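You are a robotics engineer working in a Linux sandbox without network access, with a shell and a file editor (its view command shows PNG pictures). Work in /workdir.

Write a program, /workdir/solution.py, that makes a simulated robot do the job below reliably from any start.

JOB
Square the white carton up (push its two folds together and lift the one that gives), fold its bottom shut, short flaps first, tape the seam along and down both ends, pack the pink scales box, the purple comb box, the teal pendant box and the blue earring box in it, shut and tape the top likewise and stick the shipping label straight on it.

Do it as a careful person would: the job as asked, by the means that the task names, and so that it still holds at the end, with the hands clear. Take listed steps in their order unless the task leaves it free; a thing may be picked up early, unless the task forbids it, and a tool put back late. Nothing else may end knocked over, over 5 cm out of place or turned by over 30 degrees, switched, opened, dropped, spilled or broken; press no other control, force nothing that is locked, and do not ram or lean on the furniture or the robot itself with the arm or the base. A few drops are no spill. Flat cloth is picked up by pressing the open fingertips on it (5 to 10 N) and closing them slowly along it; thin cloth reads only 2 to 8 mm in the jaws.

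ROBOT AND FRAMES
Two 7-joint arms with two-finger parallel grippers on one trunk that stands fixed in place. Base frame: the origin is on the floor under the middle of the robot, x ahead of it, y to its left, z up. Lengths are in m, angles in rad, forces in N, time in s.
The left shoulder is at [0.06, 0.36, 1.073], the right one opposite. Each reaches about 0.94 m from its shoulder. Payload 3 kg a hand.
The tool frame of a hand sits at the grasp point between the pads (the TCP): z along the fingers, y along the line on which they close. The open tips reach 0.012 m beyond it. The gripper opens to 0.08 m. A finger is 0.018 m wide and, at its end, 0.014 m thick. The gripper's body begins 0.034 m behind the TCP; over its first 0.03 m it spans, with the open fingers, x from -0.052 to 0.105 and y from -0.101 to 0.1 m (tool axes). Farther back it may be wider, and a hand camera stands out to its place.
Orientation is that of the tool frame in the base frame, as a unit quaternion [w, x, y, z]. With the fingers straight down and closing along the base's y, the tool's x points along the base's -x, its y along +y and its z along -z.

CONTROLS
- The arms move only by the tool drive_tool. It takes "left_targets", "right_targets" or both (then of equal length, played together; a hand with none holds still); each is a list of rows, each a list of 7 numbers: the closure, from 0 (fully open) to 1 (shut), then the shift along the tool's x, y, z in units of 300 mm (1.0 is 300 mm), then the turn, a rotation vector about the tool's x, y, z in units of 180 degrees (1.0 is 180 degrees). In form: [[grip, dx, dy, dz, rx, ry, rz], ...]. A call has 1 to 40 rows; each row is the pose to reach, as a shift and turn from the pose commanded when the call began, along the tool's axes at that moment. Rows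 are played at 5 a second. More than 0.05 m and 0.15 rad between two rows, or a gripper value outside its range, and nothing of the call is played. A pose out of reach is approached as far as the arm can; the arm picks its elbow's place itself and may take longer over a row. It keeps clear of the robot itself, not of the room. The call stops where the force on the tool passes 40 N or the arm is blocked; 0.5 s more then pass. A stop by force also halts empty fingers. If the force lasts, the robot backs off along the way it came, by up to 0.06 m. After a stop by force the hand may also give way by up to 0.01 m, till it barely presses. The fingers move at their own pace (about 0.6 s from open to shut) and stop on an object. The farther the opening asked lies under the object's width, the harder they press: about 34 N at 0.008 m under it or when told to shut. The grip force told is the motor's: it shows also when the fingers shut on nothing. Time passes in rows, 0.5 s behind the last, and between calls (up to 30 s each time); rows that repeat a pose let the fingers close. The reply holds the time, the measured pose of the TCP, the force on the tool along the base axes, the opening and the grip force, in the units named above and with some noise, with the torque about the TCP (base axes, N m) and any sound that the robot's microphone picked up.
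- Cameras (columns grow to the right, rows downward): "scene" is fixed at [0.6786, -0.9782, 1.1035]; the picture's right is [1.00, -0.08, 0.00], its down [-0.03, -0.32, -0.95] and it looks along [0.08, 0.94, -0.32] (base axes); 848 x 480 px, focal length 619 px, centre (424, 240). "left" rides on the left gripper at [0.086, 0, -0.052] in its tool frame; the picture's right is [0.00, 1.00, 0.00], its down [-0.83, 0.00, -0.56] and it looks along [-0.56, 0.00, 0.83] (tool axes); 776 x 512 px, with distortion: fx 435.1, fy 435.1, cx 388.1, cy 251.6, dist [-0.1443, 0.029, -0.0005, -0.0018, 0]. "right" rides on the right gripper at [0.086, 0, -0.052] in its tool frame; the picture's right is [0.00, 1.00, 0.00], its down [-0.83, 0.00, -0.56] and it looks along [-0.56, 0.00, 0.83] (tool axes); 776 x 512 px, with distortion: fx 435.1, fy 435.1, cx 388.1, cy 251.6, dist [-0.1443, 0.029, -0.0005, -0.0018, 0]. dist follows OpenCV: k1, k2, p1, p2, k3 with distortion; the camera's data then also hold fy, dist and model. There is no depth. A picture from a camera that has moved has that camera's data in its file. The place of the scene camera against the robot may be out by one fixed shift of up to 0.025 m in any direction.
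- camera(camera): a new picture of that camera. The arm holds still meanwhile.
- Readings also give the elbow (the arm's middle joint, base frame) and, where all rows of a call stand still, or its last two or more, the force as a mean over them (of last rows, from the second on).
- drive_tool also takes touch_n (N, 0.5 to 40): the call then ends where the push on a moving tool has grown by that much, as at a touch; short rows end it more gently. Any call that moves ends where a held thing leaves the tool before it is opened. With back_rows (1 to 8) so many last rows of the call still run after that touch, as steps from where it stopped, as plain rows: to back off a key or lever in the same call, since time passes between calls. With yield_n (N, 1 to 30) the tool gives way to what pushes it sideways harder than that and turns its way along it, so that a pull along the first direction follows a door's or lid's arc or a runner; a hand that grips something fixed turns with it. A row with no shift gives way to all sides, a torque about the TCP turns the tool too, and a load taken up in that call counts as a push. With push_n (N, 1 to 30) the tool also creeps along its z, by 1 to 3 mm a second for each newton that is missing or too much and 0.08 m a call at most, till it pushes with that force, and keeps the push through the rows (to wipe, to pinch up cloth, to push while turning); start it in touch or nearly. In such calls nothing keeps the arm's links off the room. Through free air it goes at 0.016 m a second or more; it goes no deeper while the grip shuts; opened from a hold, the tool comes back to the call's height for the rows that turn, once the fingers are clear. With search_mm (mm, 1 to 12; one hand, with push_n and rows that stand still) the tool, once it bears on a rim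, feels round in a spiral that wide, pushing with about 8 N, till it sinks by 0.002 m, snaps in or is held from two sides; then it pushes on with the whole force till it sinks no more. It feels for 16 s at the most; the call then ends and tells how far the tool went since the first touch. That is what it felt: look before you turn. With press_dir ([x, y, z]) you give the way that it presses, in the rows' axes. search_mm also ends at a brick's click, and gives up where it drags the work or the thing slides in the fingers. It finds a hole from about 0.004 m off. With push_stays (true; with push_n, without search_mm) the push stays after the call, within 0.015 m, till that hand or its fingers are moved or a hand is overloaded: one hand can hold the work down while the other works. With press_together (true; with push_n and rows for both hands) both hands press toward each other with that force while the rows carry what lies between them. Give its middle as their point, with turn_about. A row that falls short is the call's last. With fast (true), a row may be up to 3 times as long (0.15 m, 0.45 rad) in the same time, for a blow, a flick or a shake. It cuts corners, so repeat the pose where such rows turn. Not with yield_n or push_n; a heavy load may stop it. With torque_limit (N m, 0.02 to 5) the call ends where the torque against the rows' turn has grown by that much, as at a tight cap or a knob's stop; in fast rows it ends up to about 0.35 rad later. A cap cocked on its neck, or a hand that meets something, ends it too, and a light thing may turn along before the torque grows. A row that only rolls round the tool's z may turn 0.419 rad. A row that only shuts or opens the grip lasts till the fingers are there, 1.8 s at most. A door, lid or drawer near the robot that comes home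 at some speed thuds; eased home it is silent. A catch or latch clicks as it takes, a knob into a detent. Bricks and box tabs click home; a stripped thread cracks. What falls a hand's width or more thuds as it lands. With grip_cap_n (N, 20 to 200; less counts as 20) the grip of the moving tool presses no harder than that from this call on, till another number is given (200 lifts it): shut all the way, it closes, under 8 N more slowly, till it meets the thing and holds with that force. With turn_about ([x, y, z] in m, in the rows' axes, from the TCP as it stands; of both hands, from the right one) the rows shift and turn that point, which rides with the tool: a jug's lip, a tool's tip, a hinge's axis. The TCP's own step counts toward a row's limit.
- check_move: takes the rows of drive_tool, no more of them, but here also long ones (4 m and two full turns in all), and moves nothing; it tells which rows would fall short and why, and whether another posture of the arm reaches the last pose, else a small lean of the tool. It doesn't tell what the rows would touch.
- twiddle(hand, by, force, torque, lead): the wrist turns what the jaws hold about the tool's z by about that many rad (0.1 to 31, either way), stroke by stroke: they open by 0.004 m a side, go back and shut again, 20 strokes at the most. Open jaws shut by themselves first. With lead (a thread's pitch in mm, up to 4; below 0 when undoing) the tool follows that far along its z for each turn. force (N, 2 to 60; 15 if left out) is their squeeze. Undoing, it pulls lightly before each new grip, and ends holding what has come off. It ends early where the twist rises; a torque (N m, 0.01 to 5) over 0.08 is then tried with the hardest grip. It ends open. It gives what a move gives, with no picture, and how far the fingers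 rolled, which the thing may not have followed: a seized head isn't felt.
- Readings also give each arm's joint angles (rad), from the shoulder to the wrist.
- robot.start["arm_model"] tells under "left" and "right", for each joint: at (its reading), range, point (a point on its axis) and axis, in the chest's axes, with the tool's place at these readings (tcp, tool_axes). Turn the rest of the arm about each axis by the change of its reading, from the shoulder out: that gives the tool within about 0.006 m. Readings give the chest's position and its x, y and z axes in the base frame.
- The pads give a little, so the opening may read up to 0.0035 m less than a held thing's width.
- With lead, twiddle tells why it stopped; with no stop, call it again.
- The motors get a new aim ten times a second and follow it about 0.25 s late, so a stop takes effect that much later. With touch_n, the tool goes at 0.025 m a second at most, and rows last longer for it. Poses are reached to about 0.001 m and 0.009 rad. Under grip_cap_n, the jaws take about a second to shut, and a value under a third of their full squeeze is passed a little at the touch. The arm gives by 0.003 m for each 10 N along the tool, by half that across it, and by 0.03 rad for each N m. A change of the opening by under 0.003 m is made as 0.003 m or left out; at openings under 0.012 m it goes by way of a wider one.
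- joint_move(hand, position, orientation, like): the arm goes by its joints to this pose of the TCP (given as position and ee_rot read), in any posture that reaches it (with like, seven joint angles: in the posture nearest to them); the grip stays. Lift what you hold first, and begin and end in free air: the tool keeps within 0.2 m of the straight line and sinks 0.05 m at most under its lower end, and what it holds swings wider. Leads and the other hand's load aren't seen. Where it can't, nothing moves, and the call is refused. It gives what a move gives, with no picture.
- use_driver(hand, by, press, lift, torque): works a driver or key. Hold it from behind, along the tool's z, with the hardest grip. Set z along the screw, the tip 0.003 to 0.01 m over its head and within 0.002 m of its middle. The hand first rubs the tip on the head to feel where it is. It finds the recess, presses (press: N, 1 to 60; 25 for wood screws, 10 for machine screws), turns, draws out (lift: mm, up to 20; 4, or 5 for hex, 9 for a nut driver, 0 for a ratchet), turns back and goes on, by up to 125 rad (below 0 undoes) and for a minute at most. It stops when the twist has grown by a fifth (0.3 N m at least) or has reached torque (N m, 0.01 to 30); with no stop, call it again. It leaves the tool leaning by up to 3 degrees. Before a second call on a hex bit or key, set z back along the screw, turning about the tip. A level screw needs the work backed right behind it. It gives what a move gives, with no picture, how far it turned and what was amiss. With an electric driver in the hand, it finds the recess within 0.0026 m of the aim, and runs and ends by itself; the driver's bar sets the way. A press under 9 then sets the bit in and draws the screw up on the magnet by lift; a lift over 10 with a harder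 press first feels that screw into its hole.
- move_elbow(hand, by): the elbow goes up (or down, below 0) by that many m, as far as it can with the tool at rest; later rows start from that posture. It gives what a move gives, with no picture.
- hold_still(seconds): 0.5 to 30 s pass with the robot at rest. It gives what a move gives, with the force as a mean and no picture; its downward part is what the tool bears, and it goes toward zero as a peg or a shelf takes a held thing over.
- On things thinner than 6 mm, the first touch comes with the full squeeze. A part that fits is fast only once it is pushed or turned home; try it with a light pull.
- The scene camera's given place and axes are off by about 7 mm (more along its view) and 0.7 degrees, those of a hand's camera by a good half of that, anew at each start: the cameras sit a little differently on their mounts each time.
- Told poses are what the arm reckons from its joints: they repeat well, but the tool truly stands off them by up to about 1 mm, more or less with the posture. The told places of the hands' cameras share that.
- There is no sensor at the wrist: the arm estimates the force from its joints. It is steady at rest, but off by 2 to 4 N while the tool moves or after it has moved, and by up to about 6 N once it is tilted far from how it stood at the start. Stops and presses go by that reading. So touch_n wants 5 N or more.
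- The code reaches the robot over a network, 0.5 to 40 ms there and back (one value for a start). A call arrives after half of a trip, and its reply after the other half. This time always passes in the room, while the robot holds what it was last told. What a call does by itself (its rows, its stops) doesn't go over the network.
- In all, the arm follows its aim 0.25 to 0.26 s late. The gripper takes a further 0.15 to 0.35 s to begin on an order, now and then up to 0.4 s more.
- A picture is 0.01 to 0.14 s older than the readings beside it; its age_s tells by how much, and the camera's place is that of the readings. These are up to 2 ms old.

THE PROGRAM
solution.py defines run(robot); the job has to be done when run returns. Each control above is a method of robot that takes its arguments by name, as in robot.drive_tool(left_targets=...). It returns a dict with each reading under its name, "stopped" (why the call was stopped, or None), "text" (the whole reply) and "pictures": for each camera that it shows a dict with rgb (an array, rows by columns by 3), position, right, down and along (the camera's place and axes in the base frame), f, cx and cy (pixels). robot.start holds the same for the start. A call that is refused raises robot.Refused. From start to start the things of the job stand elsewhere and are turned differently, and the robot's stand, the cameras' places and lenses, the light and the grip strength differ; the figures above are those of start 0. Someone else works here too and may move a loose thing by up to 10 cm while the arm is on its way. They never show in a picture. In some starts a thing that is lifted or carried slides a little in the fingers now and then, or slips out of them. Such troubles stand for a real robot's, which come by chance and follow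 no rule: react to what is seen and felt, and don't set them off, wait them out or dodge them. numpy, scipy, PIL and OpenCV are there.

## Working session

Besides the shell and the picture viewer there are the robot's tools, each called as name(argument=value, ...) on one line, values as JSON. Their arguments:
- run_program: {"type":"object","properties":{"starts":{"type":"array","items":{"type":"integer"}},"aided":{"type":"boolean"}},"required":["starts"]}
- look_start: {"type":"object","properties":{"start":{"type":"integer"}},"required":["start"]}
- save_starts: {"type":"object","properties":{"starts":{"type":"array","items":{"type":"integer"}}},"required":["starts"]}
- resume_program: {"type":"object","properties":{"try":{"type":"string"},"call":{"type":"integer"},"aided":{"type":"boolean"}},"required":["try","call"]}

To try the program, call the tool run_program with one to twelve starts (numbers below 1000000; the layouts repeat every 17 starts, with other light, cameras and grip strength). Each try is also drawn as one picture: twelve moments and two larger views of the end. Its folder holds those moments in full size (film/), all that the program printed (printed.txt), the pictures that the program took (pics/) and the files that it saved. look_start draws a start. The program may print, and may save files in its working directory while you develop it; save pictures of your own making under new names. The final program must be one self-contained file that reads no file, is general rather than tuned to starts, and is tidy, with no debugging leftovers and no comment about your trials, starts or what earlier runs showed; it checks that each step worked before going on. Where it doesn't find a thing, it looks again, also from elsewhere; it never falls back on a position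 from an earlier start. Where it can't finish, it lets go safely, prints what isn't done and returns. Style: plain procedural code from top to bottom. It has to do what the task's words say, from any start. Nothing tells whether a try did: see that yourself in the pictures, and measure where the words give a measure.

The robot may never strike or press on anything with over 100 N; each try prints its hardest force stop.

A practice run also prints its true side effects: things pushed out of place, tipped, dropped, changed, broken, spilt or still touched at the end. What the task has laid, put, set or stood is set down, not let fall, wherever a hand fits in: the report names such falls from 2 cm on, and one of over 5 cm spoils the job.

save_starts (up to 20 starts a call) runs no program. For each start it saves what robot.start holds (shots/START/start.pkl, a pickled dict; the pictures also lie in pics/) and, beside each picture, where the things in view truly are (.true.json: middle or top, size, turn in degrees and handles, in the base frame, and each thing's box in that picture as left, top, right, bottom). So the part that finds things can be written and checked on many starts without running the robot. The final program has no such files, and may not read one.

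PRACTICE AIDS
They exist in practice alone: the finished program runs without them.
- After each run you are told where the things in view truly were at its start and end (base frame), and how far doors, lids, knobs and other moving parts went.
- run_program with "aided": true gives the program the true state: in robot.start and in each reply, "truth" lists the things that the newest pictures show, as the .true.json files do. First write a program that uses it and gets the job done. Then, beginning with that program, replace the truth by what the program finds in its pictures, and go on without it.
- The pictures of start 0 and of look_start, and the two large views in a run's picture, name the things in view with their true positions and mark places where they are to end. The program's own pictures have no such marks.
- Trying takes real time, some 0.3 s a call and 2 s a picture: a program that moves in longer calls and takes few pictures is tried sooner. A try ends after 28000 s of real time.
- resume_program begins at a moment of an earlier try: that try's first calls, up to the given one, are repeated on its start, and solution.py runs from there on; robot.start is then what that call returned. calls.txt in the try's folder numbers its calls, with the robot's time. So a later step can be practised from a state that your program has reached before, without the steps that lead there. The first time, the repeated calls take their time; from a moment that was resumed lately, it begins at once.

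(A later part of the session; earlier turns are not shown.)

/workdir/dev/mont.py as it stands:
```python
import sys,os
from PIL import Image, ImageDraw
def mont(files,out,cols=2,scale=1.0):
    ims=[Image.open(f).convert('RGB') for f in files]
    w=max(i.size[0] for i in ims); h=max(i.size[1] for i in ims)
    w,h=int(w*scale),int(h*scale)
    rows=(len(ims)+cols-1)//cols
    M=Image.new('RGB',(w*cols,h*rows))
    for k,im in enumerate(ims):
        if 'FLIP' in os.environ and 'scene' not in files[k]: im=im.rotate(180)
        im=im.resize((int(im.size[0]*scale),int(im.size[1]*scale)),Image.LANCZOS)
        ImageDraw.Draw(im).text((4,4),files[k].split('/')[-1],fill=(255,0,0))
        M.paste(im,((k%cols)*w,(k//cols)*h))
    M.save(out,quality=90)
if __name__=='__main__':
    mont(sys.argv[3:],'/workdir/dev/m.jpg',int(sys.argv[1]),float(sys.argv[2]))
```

View /workdir/runs/132_start101/film.png

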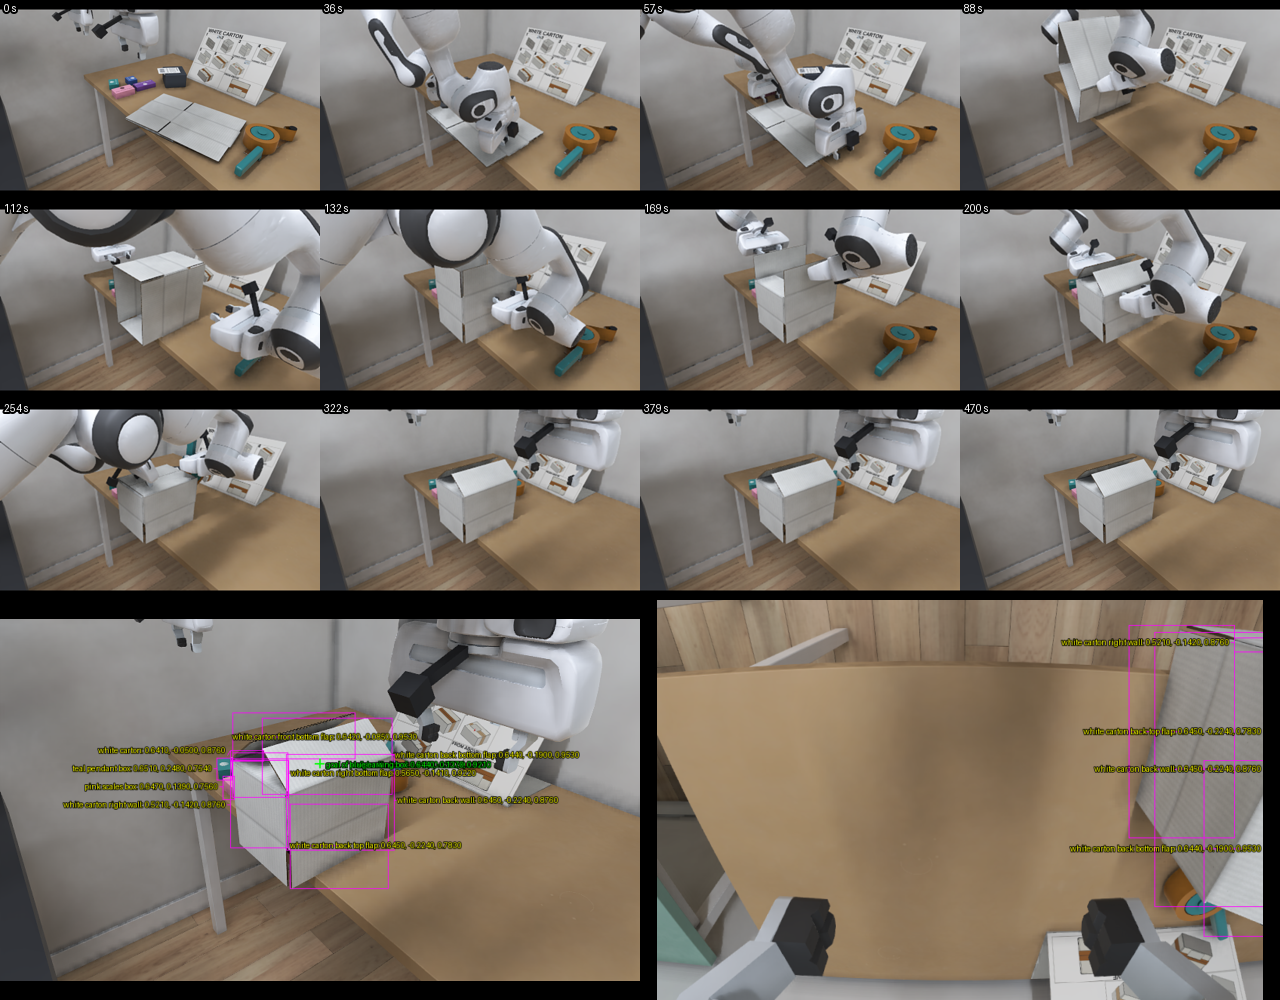

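```bash
cd /workdir; ls runs | tail -8; cat dev/fin.sh; cat dev/inner.py; cat dev/cover.py; cat runs/132_start101/printed.txt; ls runs/132_start101/pics | tail -40
```

```text
129_start69
130_start69
131_start69
132_start100
132_start101
132_start97
132_start98
132_start99
#!/bin/bash
# fin.sh RUN: for each start: top-seam near/far views and the label view
fs=()
for d in /workdir/runs/$1_*; do l=($(ls $d/pics/*.png)); n=${#l[@]}; fs+=(${l[n-8]} ${l[n-7]} ${l[n-1]}); done
python3 /workdir/dev/mont.py ${2:-3} ${3:-0.55} "${fs[@]}"
import sys, glob, json, subprocess, numpy as np
fs=[]
for d in sum((sorted(glob.glob(f'/workdir/runs/{r}_start*')) for r in sys.argv[1:]), []):
    ps=sorted(glob.glob(d+'/pics/*.json')); rows=[]
    for p in ps:
        if '.true' in p: continue
        j=json.load(open(p)); rows.append((p[:-5]+'.png', np.array(j['position']), np.array(j['along']), 'left' in p.split('/')[-1]))
    # bottom seam: the left view from the near end followed by a right view from the far end, at the standing height
    seams=[(a[0],b[0]) for a,b in zip(rows,rows[1:]) if a[3] and not b[3] and a[1][0]<0.47 and abs(a[1][1]+0.138)<0.04 and b[1][0]>0.8 and a[1][2]>1.06 and abs(a[1][2]-b[1][2])<0.004]
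    ins=[a[0] for a in rows if a[3] and abs(a[1][2]-1.032)<0.004 and abs(a[1][0]-0.645)<0.03 and abs(abs(a[1][1]+0.138)-0.086)<0.02]
    print(d.split('/')[-1], len(seams), len(ins))
    fs+= [*seams[-1], ins[-1]]
subprocess.run(['python3','/workdir/dev/mont.py','6','0.33',*fs])
exec(open('/workdir/dev/vt.py').read())
def load(p):
    j=json.load(open(p[:-4]+'.json')); j['rgb']=cv2.imread(p)[...,::-1].copy(); return j
def toolof(j):
    return pose(j['position'], np.column_stack([j[k] for k in ('right','down','along')])) @ inv(CAMERA)
def pairs(d):
    ps=[p for p in sorted(glob.glob(d+'/pics/*.png')) if 'scene' not in p]; js=[json.load(open(p[:-4]+'.json')) for p in ps]
    cams={}
    for h in HANDS:
        mine=[p for p in ps if h in p.split('/')[-1]][:3]; cams[h]=calibrate([load(p) for p in mine],0.08)
    for i in range(len(ps)-1):
        if 'left' in ps[i].split('/')[-1] and 'right' in ps[i+1].split('/')[-1]:
            A=toolof(js[i])@inv(pose([-0.12,0,0.11],axes(0))); B=toolof(js[i+1])@inv(pose([0.12,0,0.11],axes(150)))
            if close(A,B,0.012,3):
                yield ps[i], A, [make_view(load(ps[i]),0.08,cams['left']), make_view(load(ps[i+1]),0.05,cams['right'])]
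if __name__=='__main__':
  out=[]
  for d in sum((sorted(glob.glob(f'/workdir/runs/{r}_start*')) for r in sys.argv[1:]), []):
    for p,S,views in pairs(d):
        def strip(pts,vs):
            v=np.array([sample(w,'brown',apply(S,pts)) for w in vs]); v=np.fmax.reduce(v)
            return ''.join('?' if np.isnan(a).all() else '#' if np.mean(a>0.3)>0.7 else '+' if np.mean(a>0.3)>0.3 else '.' for a in v)
        ys=np.linspace(-0.012,0.012,7)
        near=strip([[[-END,y,z] for y in ys] for z in np.arange(-0.072,0,0.004)],views[:1])
        top=strip([[[x,y,0] for y in ys] for x in np.arange(-0.124,0.125,0.004)],views)
        far=strip([[[END,y,z] for y in ys] for z in np.arange(-0.004,-0.073,-0.004)],views[1:])
        print(d.split('/')[-1].replace('start',''), p.split('/')[-1][:3], 'B' if S[2,3]>0.9 else 'T', near,top,far)
        out.append((d,p,S,[{k:(v[k].astype(np.float16) if k=='brown' else v[k]) for k in ('f','fy','cx','cy','dist','eye','brown')} for v in views]))
  pickle.dump(out,open('/workdir/dev/seams.pkl','wb'))
Laying the gun down, because a held thing slipped out of the fingers.
The tape gun is not free yet, because the tape gun is not to be seen.
The tape gun is not free yet, because the tape gun is not to be seen.
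The tape gun is not free yet, because the hand cannot get at the tape gun.
The tape gun is not free yet, because the hand cannot get at the tape gun.
The tape gun is not free yet, because the hand cannot get at the tape gun.
The tape gun is not free yet, because the hand cannot get at the tape gun.
The tape gun is not free yet, because the hand cannot get at the tape gun.
The tape gun is not free yet, because the tape gun is not to be seen.
The tape gun is left where it fell.
Stopped because the tape gun has fallen where the hand cannot take it. Not done: tape the bottom, turn the carton over, pack the boxes, fold the top shut, tape the top, stick the label on.
177_right.json
177_right.png
182_right.json
182_right.png
184_right.json
184_right.png
186_right.json
186_right.png
191_right.json
191_right.png
193_right.json
193_right.png
195_right.json
195_right.png
200_right.json
200_right.png
202_right.json
202_right.png
204_right.json
204_right.png
209_right.json
209_right.png
211_right.json
211_right.png
213_right.json
213_right.png
217_right.json
217_right.png
220_right.json
220_right.png
222_right.json
222_right.png
229_left.json
229_left.png
230_right.json
230_right.png
232_left.json
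232_left.png
238_right.json
238_right.png
```

```bash
cd /workdir; cat src/g_tape.py
```

```text
# ---------------------------------------------------------------- taping

GRIP = pose([-0.042, -0.0165, 0], axes(0, -7))  # the right tool in the gun's frame; the camera backs the handle
OVER = pose([0, -0.033, 0], rot(X, 180))  # turns the gun over about its handle
FAR_GRIP = pose([-0.016, 0, 0.005]) @ GRIP  # clear of the plate when that is on top
ROLLER = pose([0.1425, -0.0515, 0])
ROLL = pose([0.0345, 0.0092, 0])
END = 0.1235  # from the carton's middle to an end wall


def ray(view, v):
    """The line of sight through the middle of a picture's row, in the tool's axes."""
    return CAMERA[:3, :3] @ [0, (v - view["cy"]) / view["fy"], 1]


def see_handle():
    """The gripped handle's line as a frame in the tool's, judged by how wide it looks, and where the plate ends."""
    view = look("right")
    patches = cv2.connectedComponents(np.uint8(view["teal"] > 0.5))[1]
    widths = (patches == patches[250, 388]).sum(1)
    if not widths[0] or not patches[250, 388]:
        raise Trouble("the gun has slid in the fingers")
    plate = (view["yellow"][315:, 430:560] < cameras["right"]["yellow"] - 0.7).sum(1) > 5
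    taper = siegelslopes(widths[100:360], np.arange(100, 360))  # a teal thing behind the handle widens some rows
    tail, front = (ray(view, v) * view["f"] * 0.02 / np.polyval(taper, v) for v in (160, 330))
    edge = ray(view, 315 + np.argmax([*plate, True]))
    along = unit(front - tail)
    up = np.cross(along, Y)
    line = pose(CAMERA[:3, 3] + front - (CAMERA[:3, 3] + front) @ along * along, np.column_stack([along, Y, up]))
    return line, (CAMERA[:3, 3] + edge * (front @ up - 0.04) / (edge @ up)) @ along


def see_grasp():
    """The right tool's pose in the held gun's frame. The handle's tail shows once the gun has slid far forward."""
    view = look("right")
    patches = cv2.connectedComponents(np.uint8(view["teal"] > 0.5))[1]
    tail = np.argmax((patches == patches[380, 388]).any(1))
    x, _, z = ray(view, tail)
    return pose((0.064 * x / z - 0.027) * X) @ GRIP if tail else GRIP


def take_gun():
    """Grasps the tape gun by its handle."""
    if "gun" not in things:
        raise Trouble("the tape gun has fallen where the hand cannot take it")
    grip(right=0.05, grip_cap_n=200)
    locate("gun", "right")
    for _ in range(5):
        ahead = min(0.035, 0.88 - things["gun"][0, 3])
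        if hover("gun", "right", raised(things["gun"] @ pose(ahead * X) @ GRIP, 0.12), 0.9):
            before = things["gun"]
            if not hover("gun", "right", raised(before @ GRIP, 0.055), 0.82):
                continue
            things["gun"] = before
            if not move(right=before @ GRIP, step=0.005, rest=2, touch_n=8):
                grip(right=0)
                if abs(width("right") - 0.022) < 0.004:
                    return
                grip(right=0.05)
            locate("gun", "right")
    raise Trouble("the tape gun could not be grasped")


def put_gun_back(home):
    G = home @ see_grasp()
    move(right=[at_height(aims["right"], TABLE + 0.055), raised(G, 0.026)], step=0.02, turn=0.08, rest=2)
    move(right=raised(G, -0.004), step=0.002, touch_n=5)
    grip(right=0.05)
    things["gun"] = home
    move(right=raised(G, 0.2))


def tipped_up(pitch):
    """The gun's pose beside the carton, pitched nose down and just over the table."""
    G = pose([0.76, -0.5 + pitch / 3000, 0], rot(Z, -80 - pitch / 9) @ rot(Y, pitch))
    return raised(G, TABLE + 0.022 - apply(G, cloud(solids["gun"], 1))[:, 2].min())


def rolling(S, x, z, slant, y=0.0, yaw=0.0):
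    """The gun's pose with its roller at a point of S, slanting back from upright."""
    return S @ pose([x, y, z], rot(Z, yaw) @ np.column_stack([-Z, X, -Y]) @ rot(Z, slant)) @ inv(ROLLER)


def on_both_flaps(S, z):
    return S @ tips([-0.07, 0, z], axes(0, -25), (0.009, 0, 0.012))


def hold_flaps(S):
    grip(left=0.064)
    travel(S[2, 3] + 0.13, left=on_both_flaps(S, 0.09))
    move(left=on_both_flaps(S, 0.004), step=0.006)
    move(left=on_both_flaps(S, -0.003), step=0.002, rest=2)


def bring_gun(S):
    """Tips the grasped gun up and takes it behind the carton. Returns the tool's pose in the gun's frame."""
    grasped, plate_before = see_handle()
    move(right=raised(aims["right"], 0.025), step=0.01)
    for way in ([tipped_up(pitch) for pitch in range(0, 91, 10)],
                [rolling(S, END + 0.022, TABLE + 0.05 - S[2, 3], 4, y) for y in (-0.16, 0)]):
        move(right=way @ GRIP, step=0.02, turn=0.09, rest=2)
        line, plate = see_handle()
        if min(plate_before, 0.012) + 0.014 < plate < 0.06 or norm((line - grasped)[:3, 3]) > 0.014:
            raise Trouble("the gun has slid in the fingers")
    return GRIP @ grasped @ inv(line)


def withdraw_gun():
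    """Takes the gun off the carton, out to its side and down flat."""
    if aims["right"][1, 3] > -0.35:
        T, roller = aims["right"] @ pose(0.025 * X), inv(GRIP) @ ROLLER
        if T[0, 3] < 0.368:  # the arm cannot fold up any further, so the gun comes upright about its roller
            T = T @ roller @ placed(0, 0, 0, -15) @ inv(roller)
        elif not reachable("right", pose(-0.145 * Y) @ T):  # nor stretch any further, so the gun leans back
            T = T @ roller @ placed(0, 0, 0, 10) @ inv(roller)
        move(right=T, step=0.01, turn=0.06)
        move(right=[pose(-0.145 * Y) @ T, tipped_up(90) @ see_grasp()], step=0.03, turn=0.1)
    move(right=[tipped_up(pitch) for pitch in range(80, -1, -10)] @ see_grasp(), step=0.02, turn=0.09)


def lay_tape(S, hold):
    """Rolls tape up the far end, along the seam and down the near end, and cuts it. S: the middle of the shut flaps."""
    def on_left_flap(y, z):
        return S @ tips([0, y, z], axes(-90, -35), (0.009, 0, 0.012))

    def roll(*points, twist=0, step=0.004):
        """Takes the roller through points (x, z, slant), with the hand twisted against the handle."""
        twisted = pose(hold[:3, 3], rot(Z, twist) @ hold[:3, :3])
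        yaw = 0.2 * max(twist, 0)  # twisted forward, the jaws turn the roller askew
        move(right=[rolling(S, *point, yaw=yaw) @ twisted for point in points], step=step, turn=0.06, rest=2)
        if abs(force("right")[0] - idle) > 14:
            raise Trouble("the gun catches on the carton")

    def press_top(x, z, slant, free):
        """Lowers the roller till it presses. free is the upward force in free air. Returns its height then."""
        felt = [free, free]
        for z in np.arange(z, -0.004, -0.002):
            roll((x, z, slant))
            if force("right")[2] - np.median(felt) > 4.5:  # the reading drifts as the arm moves
                return z
            felt.append(force("right")[2])
        raise Trouble("the gun's roller does not meet the flaps")

    def roll_on_end(end, slant, heights):
        """Rolls along the far (1) or near (-1) end. The handle gives in the jaws, less so the more it is twisted."""
        def push():
            return end * (free - latest["right_wrist_torque"][1]) / (heading(slant) @ [0.19, 0.035])

        free, twist = latest["right_wrist_torque"][1], 0
        for x in end * (END + np.arange(0.016, 0.001, -0.002)):
            roll((x, heights[0], slant))
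            if push() > 1.5 or width("right") > held + 0.0004:
                break
        sounds.clear()
        for z in heights:
            for twist in np.arange(twist + 1, max(14, twist + 3), 1.5):
                roll((x, z, slant), twist=-end * twist)
                if push() > 4.5:
                    break
        return x, -end * twist

    idle = force("right")[0]
    roll((END + 0.022, -0.05, -6), step=0.02)
    settle("right")
    held = width("right")
    x, _ = roll_on_end(1, -6, np.linspace(-0.05, -0.002, 5))
    if "rip" not in sounds:
        raise Trouble("the tape does not take on the carton's end")
    roll((x + 0.004, 0, -6), (x + 0.004, 0.032, 4), (x - 0.026, 0.032, 15))
    free, z = force("right")[2], 0.008
    crept = press_top(x - 0.026, 0.028, 15, free) - z  # how far the gun has crept out of the jaws
    hold = pose(-crept * X) @ hold
    roll((0.07, z, 20))
    if width("right") > held + 0.001:
        raise Trouble("the gun's roller hangs on the carton's edge")
    if crept > 0.009:  # the gun stands balanced on its roller, and is taken closer again
        grip(right=0.028)
        hold = pose(crept * X) @ hold
        roll((0.07, z + 0.002, 20))
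        grip(right=0)

    move(left=[on_both_flaps(S, 0.02), pose([0, 0.16, 0.03]) @ on_both_flaps(S, 0.02)], step=0.02)
    grip(left=0.08)
    move(left=[on_left_flap(0.12, 0.06), on_left_flap(0.062, 0.01)])
    move(left=on_left_flap(0.062, -0.008), step=0.002, rest=2)
    for x, slant in ((0, 35), (-0.06, 42)):
        z = press_top(x, z, slant, free)
    roll((0.003 - END, z, 48))

    roll((-0.003 - END, 0.008, 52), (-0.012 - END, 0.006, 52), (-0.02 - END, 0, 52), (-0.021 - END, -0.016, 57))
    x, twist = roll_on_end(-1, 58, np.linspace(-0.016, -0.06, 5))
    sounds.clear()
    for slant in (45, 40, 36, 32, 28):
        roll((x, -0.06, slant), twist=twist, step=0.008)
        if "snap" in sounds:
            break


def seam_taped(S):
    """Looks from both ends whether tape runs all along the seam and down the ends."""
    views = []
    for hand, end, yaw in (("left", -1, 0), ("right", 1, 150)):
        travel(S[2, 3] + 0.15, **{hand: S @ pose([0.12 * end, 0, 0.11], axes(yaw))})
        views.append(look(hand))
        park(hand)
    seam = apply(S, cloud([([-0.114, -0.006, 0], [0.114, 0.006, 0])], 0.003))
    laps = [apply(S, cloud([([end * END, -0.006, -0.04], [end * END, 0.006, -0.012])], 0.003)) for end in (-1, 1)]
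    tape = [np.fmax(*(sample(view, "brown", seam) for view in views)), *map(sample, views, ["brown"] * 2, laps)]
    return all(np.mean(part > 0.3) > share for part, share in zip(tape, (0.96, 0.85, 0.85)))


def on_roll(pitch):
    """The pose of the gun that stands on its roll, pitched nose down, from the middle of the roll."""
    return pose([0, 0, 0], rot(Y, pitch) @ rot(X, -90)) @ inv(ROLL)


def find_fallen_gun():
    """The pose of the gun, which may lie on either side or stand on its roll."""
    hub, handle = models["gun"]
    roll = drum("brown", *ROLL[:2, 3], 0.053, -0.025, 0.025)
    plate = prism("white", [(-0.036, -0.03), (0.144, -0.062), (0.066, 0.026), (-0.036, 0.026)], -0.029, -0.028)
    ways = [(np.eye(4), [hub, handle]), (pose(-0.002 * Z, rot(Y, -4) @ rot(X, 180)), [handle, plate]),
            *((raised(on_roll(pitch), 0.024), [handle, roll]) for pitch in (-20, 10, 30, 50))]
    places = ((0.52, -0.55), (0.55, -0.28), (0.72, -0.3))
    return find_fallen("tape gun", "right", places, (0.78, -0.38, TABLE + 0.029), ways)


def room_for(poses, opening, blocks=()):
    """How much room the right hand has at these poses by the gun. The carton's flaps may stand up."""
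    if not all(reachable("right", T) and -100 < np.degrees(to_numbers(T)[5]) < 150 for T in poses):
        return -1
    blocks = [*blocks, *others("gun"), (raised(things["carton"], 0.06), *solids["carton"][0])]
    return min(gap(hand_points(T, opening), blocks) for T in poses)


def roomiest(paths, opening, blocks=()):
    """The first of the right hand's paths with ample room, else the one with the most. Goes to above its start."""
    path, room = best_of((path, min(room_for(path, opening, blocks), 0.025)) for path in paths)
    if room < 0.004:
        raise Trouble("the hand cannot get at the tape gun")
    grip(right=opening)
    travel(1.04, right=raised(path[0], 0.06))
    return path


def ways_out(G):
    """Ways for the roll of the gun at G into the open, where the nose is turned ahead as far as may be."""
    (x, y, z), yaw = (G @ ROLL)[:3, 3], yaw_of(G)
    for turn in (90, 45, 0):
        yield [placed(x, y, z, yaw), placed(x, -0.5, z, yaw),
               *(placed(0.74, -0.5, z, yaw - share * np.clip(yaw, -turn, turn)) for share in (0, 0.5, 1))]


def slide_gun_out(G):
    """Slides the gun, which lies at G, into the open with two fingertips on its roll."""
    spots = [tips(0.026 * Z, axes(turn, lean), (-0.009 * np.sign(lean), 0, 0.012))
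             for lean in (0, -20, 20) for turn in range(0, 360, 15)]
    slide("right", roomiest([[T @ spot for T in way] for way in ways_out(G) for spot in spots], 0.05), 0.012, 0.005)


def lay_gun_flat(G):
    """Tips the gun, which stands on its roll at G, onto its plate.

    It is slid into the open by the roll's faces first. Where the hand cannot take these, it is pushed over on the spot.
    """
    middle, edge = placed(*(G @ ROLL)[:3, 3], yaw_of(G)), pose([0, -0.027, -0.053])
    ends = [(G, *solids["gun"][part]) for part in (0, 3)]
    tipping = [edge @ pose(0.003 * Z, rot(X, angle)) @ inv(edge) for angle in (15, 30, 45)]
    grasps = [tips([0, 0, 0], axes(turn, lean), 0.028 * Z) for lean in (0, -20, 20, -40, 40) for turn in (0, 180)]
    grasps = [grasp for grasp in grasps if gap(hand_points(middle @ grasp, 0.06), ends) > 0.008]
    try:
        path = roomiest([np.array([*way, *way[-1] @ tipping]) @ T for way in ways_out(G) for T in grasps], 0.08)
    except Trouble:
        arc = ((0.062, 0.024), (0.041, 0.024), (0.021, 0.042), (0, 0.053), (-0.03, 0.058))  # level, it would only slide
        path = roomiest([[middle @ tips([x, y, z], axes(turn, lean)) for y, z in arc] for lean in (0, -20, 20)
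                         for x in (0, -0.015, 0.015) for turn in range(0, 360, 10)], 0, ends)
    opening = jaws["right"]
    if not move(right=path[0], step=0.005, touch_n=8):
        grip(right=0)
        move(right=path, step=0.004, turn=0.06, rest=5, touch_n=20)
        grip(right=opening)
        move(right=aims["right"] @ pose(-0.07 * Z), step=0.005)


def stand_gun_up(G):
    """Takes the gun, which lies at G with its plate up, by the handle and stands it on its roll."""
    if not move(right=roomiest([[G @ OVER @ FAR_GRIP]], 0.05), step=0.005, touch_n=8):
        grip(right=0)
        standing = placed(0.74, -0.5, TABLE + 0.053, -50) @ on_roll(45) @ OVER @ FAR_GRIP
        way = [tipped_up(pitch) @ FAR_GRIP for pitch in range(0, 91, 10)]
        move(right=[raised(aims["right"], 0.025), *way, raised(standing, 0.03)], step=0.02, turn=0.09, rest=2)
        move(right=raised(standing, -0.01), step=0.003, touch_n=6)
        grip(right=0.05)
        move(right=aims["right"] @ pose(-0.07 * Z), step=0.01)


def free_gun():
    """Gets the fallen gun to lie so that the hand can take it. False if it cannot."""
    for _ in range(8):
        try:
            park("right")
            grip(right=0.08)
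            G = find_fallen_gun()
            if abs(G[2, 2]) < 0.5:
                lay_gun_flat(G)
            elif room_for([G @ GRIP if G[2, 2] > 0 else G @ OVER @ FAR_GRIP], 0.05) < 0.015:
                slide_gun_out(G)
            elif G[2, 2] < 0:
                stand_gun_up(G)
            else:
                things["gun"] = G
                return True
        except Trouble as trouble:
            print(f"The tape gun is not free yet, because {trouble}.")
    return False


def return_gun(home):
    """Lays the gun where it belongs. Where it has slipped from the fingers, finds it and takes it up again."""
    for _ in range(6):
        try:
            grip(right=0)
            if width("right") < 0.015:
                grip(right=0.05)
                park("left")
                if not free_gun():
                    print("The tape gun is left where it fell.")
                    things.pop("gun", None)
                    return park("right")
                take_gun()
            if aims["right"][2, 2] > -0.9:
                withdraw_gun()
            return put_gun_back(home)
        except Trouble as trouble:
            print(f"The tape gun is not back yet, because {trouble}.")
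    raise Trouble("the tape gun could not be laid back")


def tape_seam(stage):
    shape_carton(stage, things["carton"])
    S, home = raised(true_up(stage), 0.0535), None
    for _ in range(8):
        hold_flaps(S)
        take_gun()
        home = things["gun"] if home is None else home
        try:
            lay_tape(S, bring_gun(S))
        except Trouble as trouble:
            print(f"Laying the gun down, because {trouble}.")
        return_gun(home)
        park("left")
        S = raised(true_up(stage), 0.0535)
        if seam_taped(S):
            return
    raise Trouble("the seam could not be taped")


# ---------------------------------------------------------------- the label

def pinching(L, ahead, z, pitch):
    """The left tool's pose with the jaws one above the other, pointing along L's x and pitch degrees down."""
    return L @ tips([ahead, 0, z], rot(Y, pitch - 90) @ axes(-90))


def peel_label():
    """Pinches the end of the label that overhangs the feeder and lifts the label off."""
    for _ in range(5):
        grip(left=0.04, grip_cap_n=200)
        locate("label", "left")
        if not hover("label", "left", things["label"] @ pose([-0.05, 0, 0.09], axes(0, -25)), 0.93):
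            continue
        E = things["label"] @ pose(-0.057 * X)
        travel(0.93, left=pinching(E, -0.04, 0.12, 45))
        move(left=pinching(E, -0.015, 0.03, 45), rest=1)
        move(left=pinching(E, 0.016, 0, 45), step=0.004, rest=2, touch_n=8)
        grip(left=0.02)
        move(left=pinching(E, 0.021, 0.017, 45), step=0.004, rest=2)
        grip(left=0)
        peeling = ((0.025, 0.035), (0.033, 0.06), (0.033, 0.14))
        move(left=[pinching(E, *point, 45) for point in peeling], step=0.008, rest=2)
        if np.nanmean(sample(look("left"), "paper", apply(E, cloud([([0.04, -0.03, 0], [0.07, 0.03, 0])])))) < 0.4:
            return
    raise Trouble("the label does not come off the feeder")


def label_stuck(L):
    """Looks from above for the label's print at L."""
    travel(1.0, left=L @ pose([-0.03, 0, 0.12], axes()))
    light = sample(look("left"), "light", apply(L, cloud([([-0.055, -0.03, 0], [0.055, 0.03, 0])], 0.001)))
    return np.mean(light < np.nanmedian(light) - 0.3) > 0.03


def stick_label():
    shape_carton("shut", things["carton"])
    L = locate_carton() @ pose([0, 0.0435, 0.0535])

    def thumb(x, y, z):
        return L @ tips([x, y, z], axes(-90, 55), (-0.009, 0, 0.012))

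    peel_label()
    move(left=pinching(L, 0.012, 0.11, 55), step=0.02, rest=3)
    settle("left")
    laying = ((0.012, 0.087), (0.005, 0.075), (-0.006, 0.06), (-0.018, 0.045), (-0.027, 0.03), (-0.031, 0.02))
    move(left=[pinching(L, *point, 55) for point in laying], step=0.005, rest=2)
    grip(right=0.05)
    move(right=thumb(0.07, -0.15, 0.1))
    move(right=thumb(0.07, -0.005, 0.02), step=0.02, rest=2)
    move(right=thumb(0.07, -0.005, -0.005), step=0.003, rest=2)
    grip(left=0.012)
    leaving = ((-0.04, 0.018), (-0.06, 0.018), (-0.07, 0.02), (-0.09, 0.06))
    move(left=[pinching(L, *point, 55) for point in leaving], step=0.003)
    move(left=pose([0, 0.25, 0.08]) @ aims["left"])
    move(right=thumb(0.07, -0.005, 0.02), step=0.01)
    grip(right=0.024)
    for x in (0.019, -0.019):
        move(right=thumb(x, -0.005, 0.02), step=0.01)
        move(right=thumb(x, -0.005, -0.005), step=0.003, rest=3)
        move(right=thumb(x, -0.005, 0.02), step=0.01)
    move(right=thumb(0, -0.25, 0.12))
    park("right")
    stuck = label_stuck(L)
    park("left")
    if not stuck:
        raise Trouble("the label is not on the carton")
```

```bash
cd /workdir; ls runs/132_start101/pics/*.png | tr '\n' ' ' | sed 's#runs/132_start101/pics/##g'; echo; sed -n 110,175p runs/132_start101/calls.txt | cut -c1-160; python3 dev/mont.py 3 0.55 runs/132_start101/pics/{137,139,141,146,148,150,155,157,159}_right.png 2>&1 | tail -3
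```

```text
000_left.png 000_right.png 000_scene.png 002_left.png 003_right.png 005_left.png 006_right.png 019_left.png 020_right.png 028_left.png 029_right.png 063_left.png 064_right.png 080_left.png 081_right.png 102_left.png 103_right.png 119_left.png 120_right.png 130_right.png 132_right.png 134_right.png 137_right.png 142_right.png 145_right.png 155_right.png 157_right.png 159_right.png 164_right.png 166_right.png 168_right.png 173_right.png 175_right.png 177_right.png 182_right.png 184_right.png 186_right.png 191_right.png 193_right.png 195_right.png 200_right.png 202_right.png 204_right.png 209_right.png 211_right.png 213_right.png 217_right.png 220_right.png 222_right.png 229_left.png 230_right.png 232_left.png 238_right.png 
110 237.9 s camera
111 239.1 s drive_tool
112 247.6 s drive_tool
113 249.8 s drive_tool
114 249.8 s camera
115 254.3 s drive_tool
116 254.3 s camera
117 256.6 s drive_tool
118 257.3 s drive_tool
119 258.4 s drive_tool
120 262.2 s drive_tool
121 263.1 s drive_tool
122 268.8 s drive_tool
123 270.0 s drive_tool
124 271.7 s drive_tool
125 271.7 s camera
126 274.3 s drive_tool
127 274.3 s camera
128 276.5 s drive_tool
129 276.5 s camera
130 286.9 s drive_tool
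131 287.6 s drive_tool
132 289.4 s drive_tool
133 289.4 s camera
134 291.9 s drive_tool
135 291.9 s camera
136 294.1 s drive_tool
137 294.1 s camera
138 305.0 s drive_tool
139 305.7 s drive_tool
140 307.5 s drive_tool
141 307.5 s camera
142 310.0 s drive_tool
143 310.1 s camera
144 312.2 s drive_tool
145 312.2 s camera
146 322.5 s drive_tool
147 323.2 s drive_tool
148 324.9 s drive_tool
149 325.0 s camera
150 327.5 s drive_tool
151 327.6 s camera
152 329.7 s drive_tool
153 329.7 s camera
154 340.9 s drive_tool
155 341.6 s drive_tool
156 343.4 s drive_tool
157 343.4 s camera
158 345.9 s drive_tool
159 346.0 s camera
160 348.1 s drive_tool
161 348.2 s camera
162 359.2 s drive_tool
163 360.0 s drive_tool
164 361.7 s drive_tool
165 361.7 s camera
166 364.3 s drive_tool
167 364.3 s camera
168 366.5 s drive_tool
169 366.5 s camera
170 377.8 s drive_tool
171 378.5 s drive_tool
172 380.2 s drive_tool
173 380.3 s camera
174 382.8 s drive_tool
175 382.9 s camera
    fp = builtins.open(filename, "rb")
FileNotFoundError: [Errno 2] No such file or directory: 'runs/132_start101/pics/139_right.png'
```

```bash
cd /workdir; python3 dev/mont.py 3 0.7 runs/132_start101/pics/{142,145,155,157,159,238}_right.png; cat src/e_boxes.py
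```

```text
# ---------------------------------------------------------------- the boxes

WORK = placed(0.645, -0.138, 0)  # where the erect carton stands: both hands reach all round it
CARRY = 0.98  # a height at which a held box passes over the open flaps

# The hand fits into the carton only across its middle, 0.028 m to one side, so the boxes are stacked there. For each:
# that side, where its middle goes across the carton, how high its bottom is, and how far above that it is held.
STACK = {"pink": (1, 0, 0.004, 0.023), "purple": (1, 0, 0.036, 0.016),
         "teal": (-1, -0.036, 0.06, 0.016), "blue": (1, 0.036, 0.06, 0.016)}


def other_boxes(name):
    return [other for other in BOXES if other in things and other != name]


def box_gap(name, blocks):
    return gap(apply(things[name], cloud(solids[name])), blocks)


def box_grasp(name, B, blocks, room=0.006):
    """The grasp with the most room for the left hand on a box at B, or None. The wrist keeps off the open flaps."""
    side, across, _, hold = STACK[name]
    best = None
    for yaw in yaw_of(B) + np.arange(-360, 361, 180):
        T = tips([*B[:2, 3], TABLE + hold], axes(yaw), (0.028 - side * across, 0, 0))
        in_reach = -170 < yaw < 70 and reachable("left", T) and reachable("left", at_height(T, CARRY))
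        if in_reach and T[1, 3] > WORK[1, 3] + 0.23:
            free = min(gap(hand_points(T, BOXES[name][1] + 0.016), blocks), 0.02 - abs(yaw - 60 * side) * 1e-5)
            if free > room:
                best, room = T, free
    return best


def forearm_gap(T):
    """How far the left wrist and forearm, which bulge to the right, keep from the carton with the tool at T."""
    line = stretch("left", T)
    bulge = 0.08 * unit(np.cross(T[:3, 2], line))
    core = [shoulder("left") + share * line + side * bulge for share in (0.76, 0.88, 1) for side in (0, 0.5, 1)]
    return gap(np.array(core), obstacles("carton")) - 0.068


def is_free(T, blocks):
    """Whether the left hand, nearly shut, can be at T."""
    points = hand_points(T, 0.02)
    return (-170 < np.degrees(to_numbers(T)[5]) < 70 and reachable("left", T) and forearm_gap(T) > 0.008
            and min(gap(points, blocks), points[:, 2].min() - TABLE) > 0.008)


def may_go(name, goal, blocks):
    """Whether a box at a goal would be clear of the blocks, and not drawn out to the table's edges."""
    x, y = things[name][:2, 3]
    return (goal[0, 3] >= min(x, 0.62) and goal[1, 3] <= max(y, 0.32)
            and gap(apply(goal, cloud(solids[name])), blocks) >= 0.012)


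def drag_path(name, keep_out, to_grasp):
    """Tool poses that slide a box under two fingertips out of keep_out and, if asked, to where it can be grasped."""
    B, blocks, outline = things[name], others(name), cloud(solids[name])
    x, y, z = B[:3, 3]
    length, _, height = BOXES[name]
    spots = [(tilt, tips(apply(B, [end * (length / 2 - 0.022), across, height / 2]), axes(yaw, lean) @ rot(X, tilt),
                         (-0.009 * np.sign(lean), 0.024 * np.sign(tilt), 0.012)))
             for across in (0, -0.012, 0.012)
             for lean, tilt in ((0, 0), (-15, 0), (20, 0), (-30, 0), (0, -15), (0, 15), (-25, -15), (-25, 15), (40, 0))
             for end in (0, -1, 1) for yaw in (0, -30, 30, -60, 60, -90, -120, -150)]
    spots = [(tilt, T) for tilt, T in spots if is_free(T, blocks) and is_free(raised(T, 0.05), blocks)]
    shifts = np.arange(-0.2, 0.201, 0.02)
    changes = sorted(((dx, dy, turn) for dx in shifts for dy in shifts for turn in range(-60, 61, 30)),
                     key=lambda change: np.hypot(*change[:2]) + abs(change[2]) / 1500)
    room = min(0.005, box_gap(name, blocks) - 0.001)
    for dx, dy, turn in changes:
        goal = placed(x + dx, y + dy, z, yaw_of(B) + turn)
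        if not may_go(name, goal, blocks + keep_out):
            continue
        slides = [between(B, goal, share) for share in np.linspace(0, 1, 9)]
        if all(gap(apply(T, outline), blocks) > room for T in slides) and (
                not to_grasp or box_grasp(name, goal, blocks + keep_out, 0.012) is not None):
            for tilt, spot in spots:  # a tilted hand bears with one finger, which cannot turn the box
                path = [T @ inv(B) @ spot for T in slides]
                if not (tilt and turn) and all(is_free(T, blocks) for T in path[::-1]):
                    return path
    return None


def next_drag(name, keep_out, to_grasp):
    """The box to slide, and its path: the given box if it can go, else the nearest one that can make way for it."""
    for wanted in sorted({True, to_grasp}, reverse=True):
        path = drag_path(name, keep_out, wanted)
        if path:
            return name, path
    middle = things[name][:3, 3]
    for size in (1, 0.7):
        around = [(pose(middle), size * np.array([-0.11, -0.2, -1]), size * np.array([0.11, 0.16, 0.005]))]
        for other in sorted(other_boxes(name), key=lambda other: norm(things[other][:2, 3] - middle[:2])):
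            path = box_gap(other, around) < 0 and drag_path(other, keep_out + around, False)
            if path:
                return other, path
    raise Trouble(f"there is no room to take the {name} box")


def hover(name, hand, T, height):
    """Goes to T and looks again. True if the thing is still about where it was."""
    before = things[name]
    travel(height, **{hand: T})
    if see(name, [look(hand)]) and norm((things[name] - before)[:3, 3]) < 0.02:
        return close(before, things[name], 0.008, 8)
    move(**{hand: at_height(T, height)})
    locate(name, hand, height)
    return False


def drag_box(name, path):
    before = things[name]
    grip(left=0.02)
    if not hover(name, "left", raised(path[0], 0.04), CARRY):
        return
    path = [pose(things[name][:3, 3] - before[:3, 3]) @ T for T in path]
    move(left=raised(path[0], 0.01), step=0.01, touch_n=6)
    if slide("left", path, 0.006, 0.0025):
        things[name] = path[-1] @ inv(path[0]) @ things[name]
    move(left=raised(aims["left"], 0.05))
    locate(name, "left")


def clear_boxes(keep_out):
    """Slides the boxes out of the given blocks."""
    for _ in range(12):
        name = min(BOXES, key=lambda name: box_gap(name, keep_out))
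        if box_gap(name, keep_out) > 0:
            return
        drag_box(*next_drag(name, keep_out, False))
    raise Trouble("the boxes are in the carton's way")


def toppling_path(name, B):
    """Tool poses that draw a box at B by its top till it comes down on a broad face, or None."""
    corners, blocks = apply(B, cloud(solids[name], 1)), others(name)
    top = corners[corners[:, 2] > corners[:, 2].max() - 0.003].mean(0)
    facing = np.degrees(np.arctan2(B[1, 2], B[0, 2]))
    if 0.1 < B[2, 2] < 0.99:  # it leans, and is drawn off what it leans on
        far, turns = 0.04, (0, 30, -30, 60, -60, 90, -90)
    else:
        far, turns = 0.07, (0, 180, 30, -30, 150, -150, 60, -60, 120, -120, 90, -90)
    dip = -0.004 * (B[2, 2] < 0.99)  # lying level on another box, it cannot give way downward
    pulls = [P for spared in (blocks, obstacles("carton", "label"))  # at need, it shoves another box along
             for P in (placed(*top, facing + turn) for turn in turns) if may_go(name, pose(far * P[:3, 0]) @ B, spared)]
    for P, lean, yaw in product(pulls, (-25, 25, -40, 40, 0), (0, 180, 30, -30, 150, -150)):
        path = [P @ tips([x, 0, z], axes(yaw, lean), (-0.009 * np.sign(lean), 0, 0.012))
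                for x, z in ((0.005, 0), (0.025, dip), (far, dip))]
        if all(is_free(T, blocks) for T in [*path, raised(path[0], 0.05)]):
            return path
    return None


def lay_box_flat(name):
    """Finds a box that has fallen, and gets it to lie on the table on a broad face."""
    turns = [pose([0, 0, 0], rot(axis, angle)) for axis in (X, Y) for angle in (0, 22, 45, 68, 90)]
    rests = [raised(A, -apply(A, cloud(solids[name], 1))[:, 2].min()) for A in turns]
    ways = [(A, models[name]) for A in [*rests, raised(rests[0], 0.028)]]  # the last one is on another box
    grip(left=0)
    for _ in range(6):
        B = find_fallen(f"{name} box", "left", ((0.58, 0.05), (0.58, 0.24), (0.7, 0.12)), (0.72, 0.15, TABLE), ways)
        things[name] = placed(*B[:2, 3], TABLE + BOXES[name][2] / 2, yaw_of(B))
        tuck_elbow(aims["left"], 0.2)
        path = B[2, 3] > things[name][2, 3] + 0.002 and toppling_path(name, B)
        if not path:
            return
        travel(CARRY, left=raised(path[0], 0.015))
        slide("left", path, 0.02, 0.0015)
        move(left=raised(aims["left"], 0.05))


def pick_box(name):
    view = locate(name, "left")
    for other in other_boxes(name):
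        see(other, [view])
    low, high = solids["carton"][0]
    beside = [(things["carton"], low - 0.035, high + 0.035)]  # here only a leaning hand gets at a box
    for _ in range(10):
        grasp = box_grasp(name, things[name], others(name))
        if grasp is None:
            drag_box(*(next_drag(name, beside, False) if box_gap(name, beside) < 0 else next_drag(name, [], True)))
            continue
        before = things[name]
        grip(left=BOXES[name][1] + 0.016)
        if not hover(name, "left", raised(grasp, 0.045), CARRY):
            continue
        grasp = things[name] @ inv(before) @ grasp
        move(left=raised(grasp, 0.035))
        if not move(left=grasp, step=0.004, rest=1, touch_n=6):
            grip(left=0, grip_cap_n=20)
            if abs(width("left") - BOXES[name][1]) < 0.007:
                return
            grip(left=0.07)
        locate(name, "left")
    raise Trouble(f"the {name} box could not be grasped")


def stow_box(name):
    """Sets the held box on the stack in the carton. Down on the carton's floor, a tilt keeps the wrist clear."""
    side, _, bottom, hold = STACK[name]
    tilt = 7 if bottom < 0.01 else 0
    K, R = at_height(things["carton"], TABLE), rot(Y, tilt) @ axes(side * 90)
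    place = K @ pose([-0.001 * tilt, side * 0.028, bottom + hold + 0.0004 * tilt], R)
    travel(CARRY, left=at_height(K @ pose(0.028 * Y, R), CARRY))
    for off in (0, -0.006, 0.006, -0.012, 0.012):  # the carton rocks on its seam, so its rim may stand to one side
        entry = pose(side * off * Y) @ place
        move(left=at_height(entry, CARRY - 0.02), rest=1)
        touched = move(left=[at_height(entry, TABLE + 0.12), raised(place, 0.012)], step=0.005, touch_n=9)
        if not touched or aims["left"][2, 3] < TABLE + 0.11:
            break
    else:
        raise Trouble("the hand does not fit into the carton")
    if aims["left"][2, 3] < place[2, 3] + 0.014:
        move(left=at_height(place, TABLE + 0.028), step=0.002, touch_n=5)
    grip(left=BOXES[name][1] + 0.012)
    move(left=at_height(place, CARRY - 0.02), step=0.02)


def in_carton(name):
    """Looks into the open carton from above for a box's colour."""
    K = things["carton"]
    travel(CARRY - 0.02, left=at_height(K, CARRY) @ pose([0, 0, 0], axes(90 * STACK[name][0])))
    spots = apply(K, cloud([([-0.11, -0.075, 0], [0.11, 0.075, 0])], 0.005))
    return np.nansum(sample(look("left"), name, spots) > 0.5) > 30


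def pack_boxes():
    true_up("open")
    park("right")
    for name in BOXES:
        for _ in range(6):
            try:
                pick_box(name)
                stow_box(name)
            except Slipped:
                grip(left=BOXES[name][1] + 0.012)
            if in_carton(name):
                break
            lay_box_flat(name)
        else:
            raise Trouble(f"the {name} box could not be packed")
        del things[name]
```

View /workdir/dev/m.jpg

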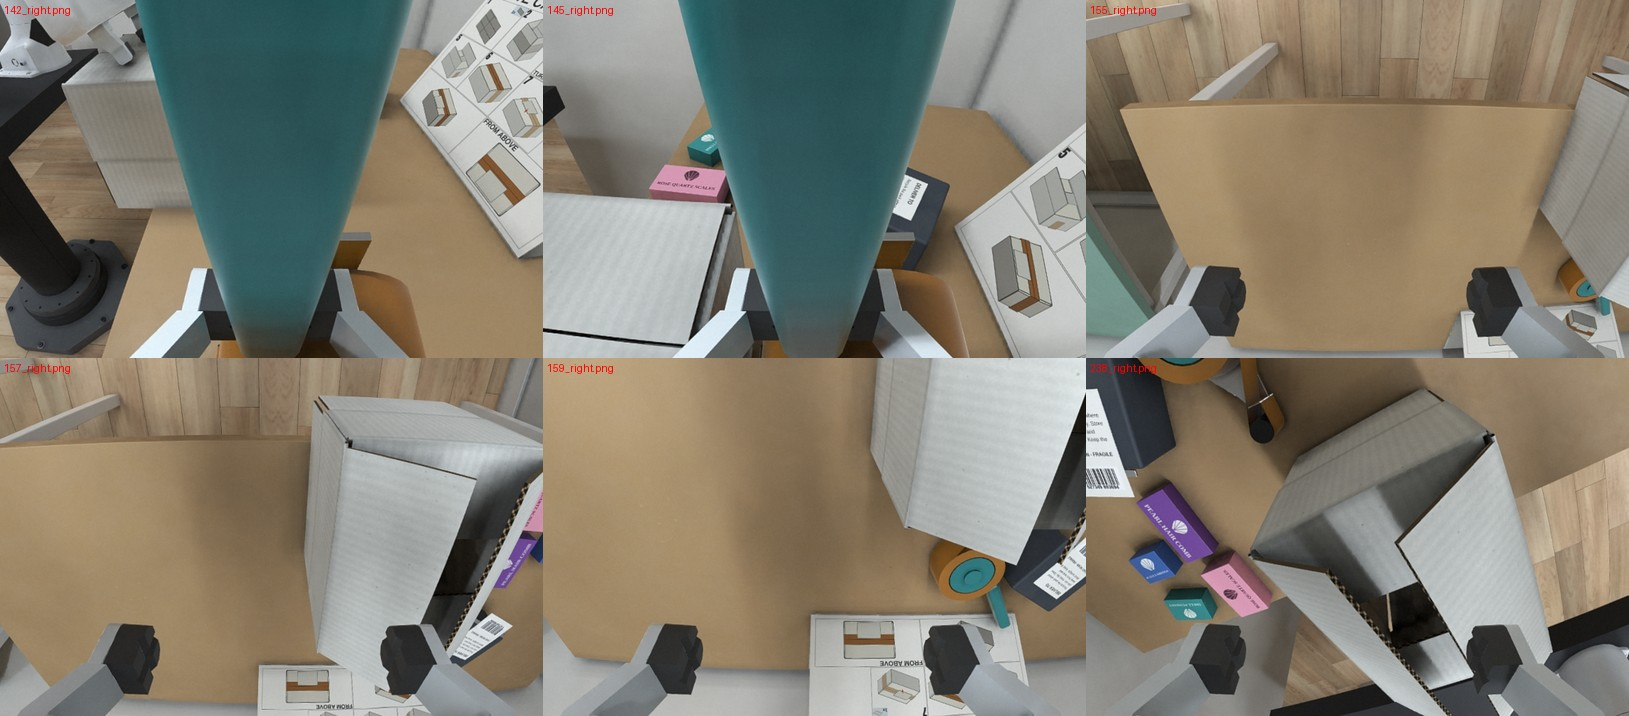

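```bash
cd /workdir; for s in 97 98 99 100; do echo "== $s"; cat runs/132_start$s/printed.txt; done; python3 dev/cover.py 132; fs=(); for s in 97 98 99 100; do l=($(ls runs/132_start$s/pics/*.png)); n=${#l[@]}; fs+=(${l[n-8]} ${l[n-7]} ${l[n-1]}); done; python3 dev/mont.py 3 0.55 "${fs[@]}"
```

```text
== 97
The carton is packed, taped and labelled.
== 98
The carton is packed, taped and labelled.
== 99
The carton is packed, taped and labelled.
== 100
The carton is packed, taped and labelled.
132_100 231 B ..###############+ +############################################################+# ##############....
132_100 500 T ################## +#############################################################+ ##################
132_101 232 B .................. ............................................................... ..................
132_97 210 B ...##############+ +#############################################################+ +###############+.
132_97 495 T ######.......##### +#############################################################+ +#################
132_97 599 T ################## +#############################################################+ ++################
132_98 212 B ..################ +############################################################## +################.
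132_98 488 T #################+ +#############################################################+ +#################
132_99 212 B ...############### ++############################################################# ###############...
132_99 480 T ################## #+############################################################# ##################
```

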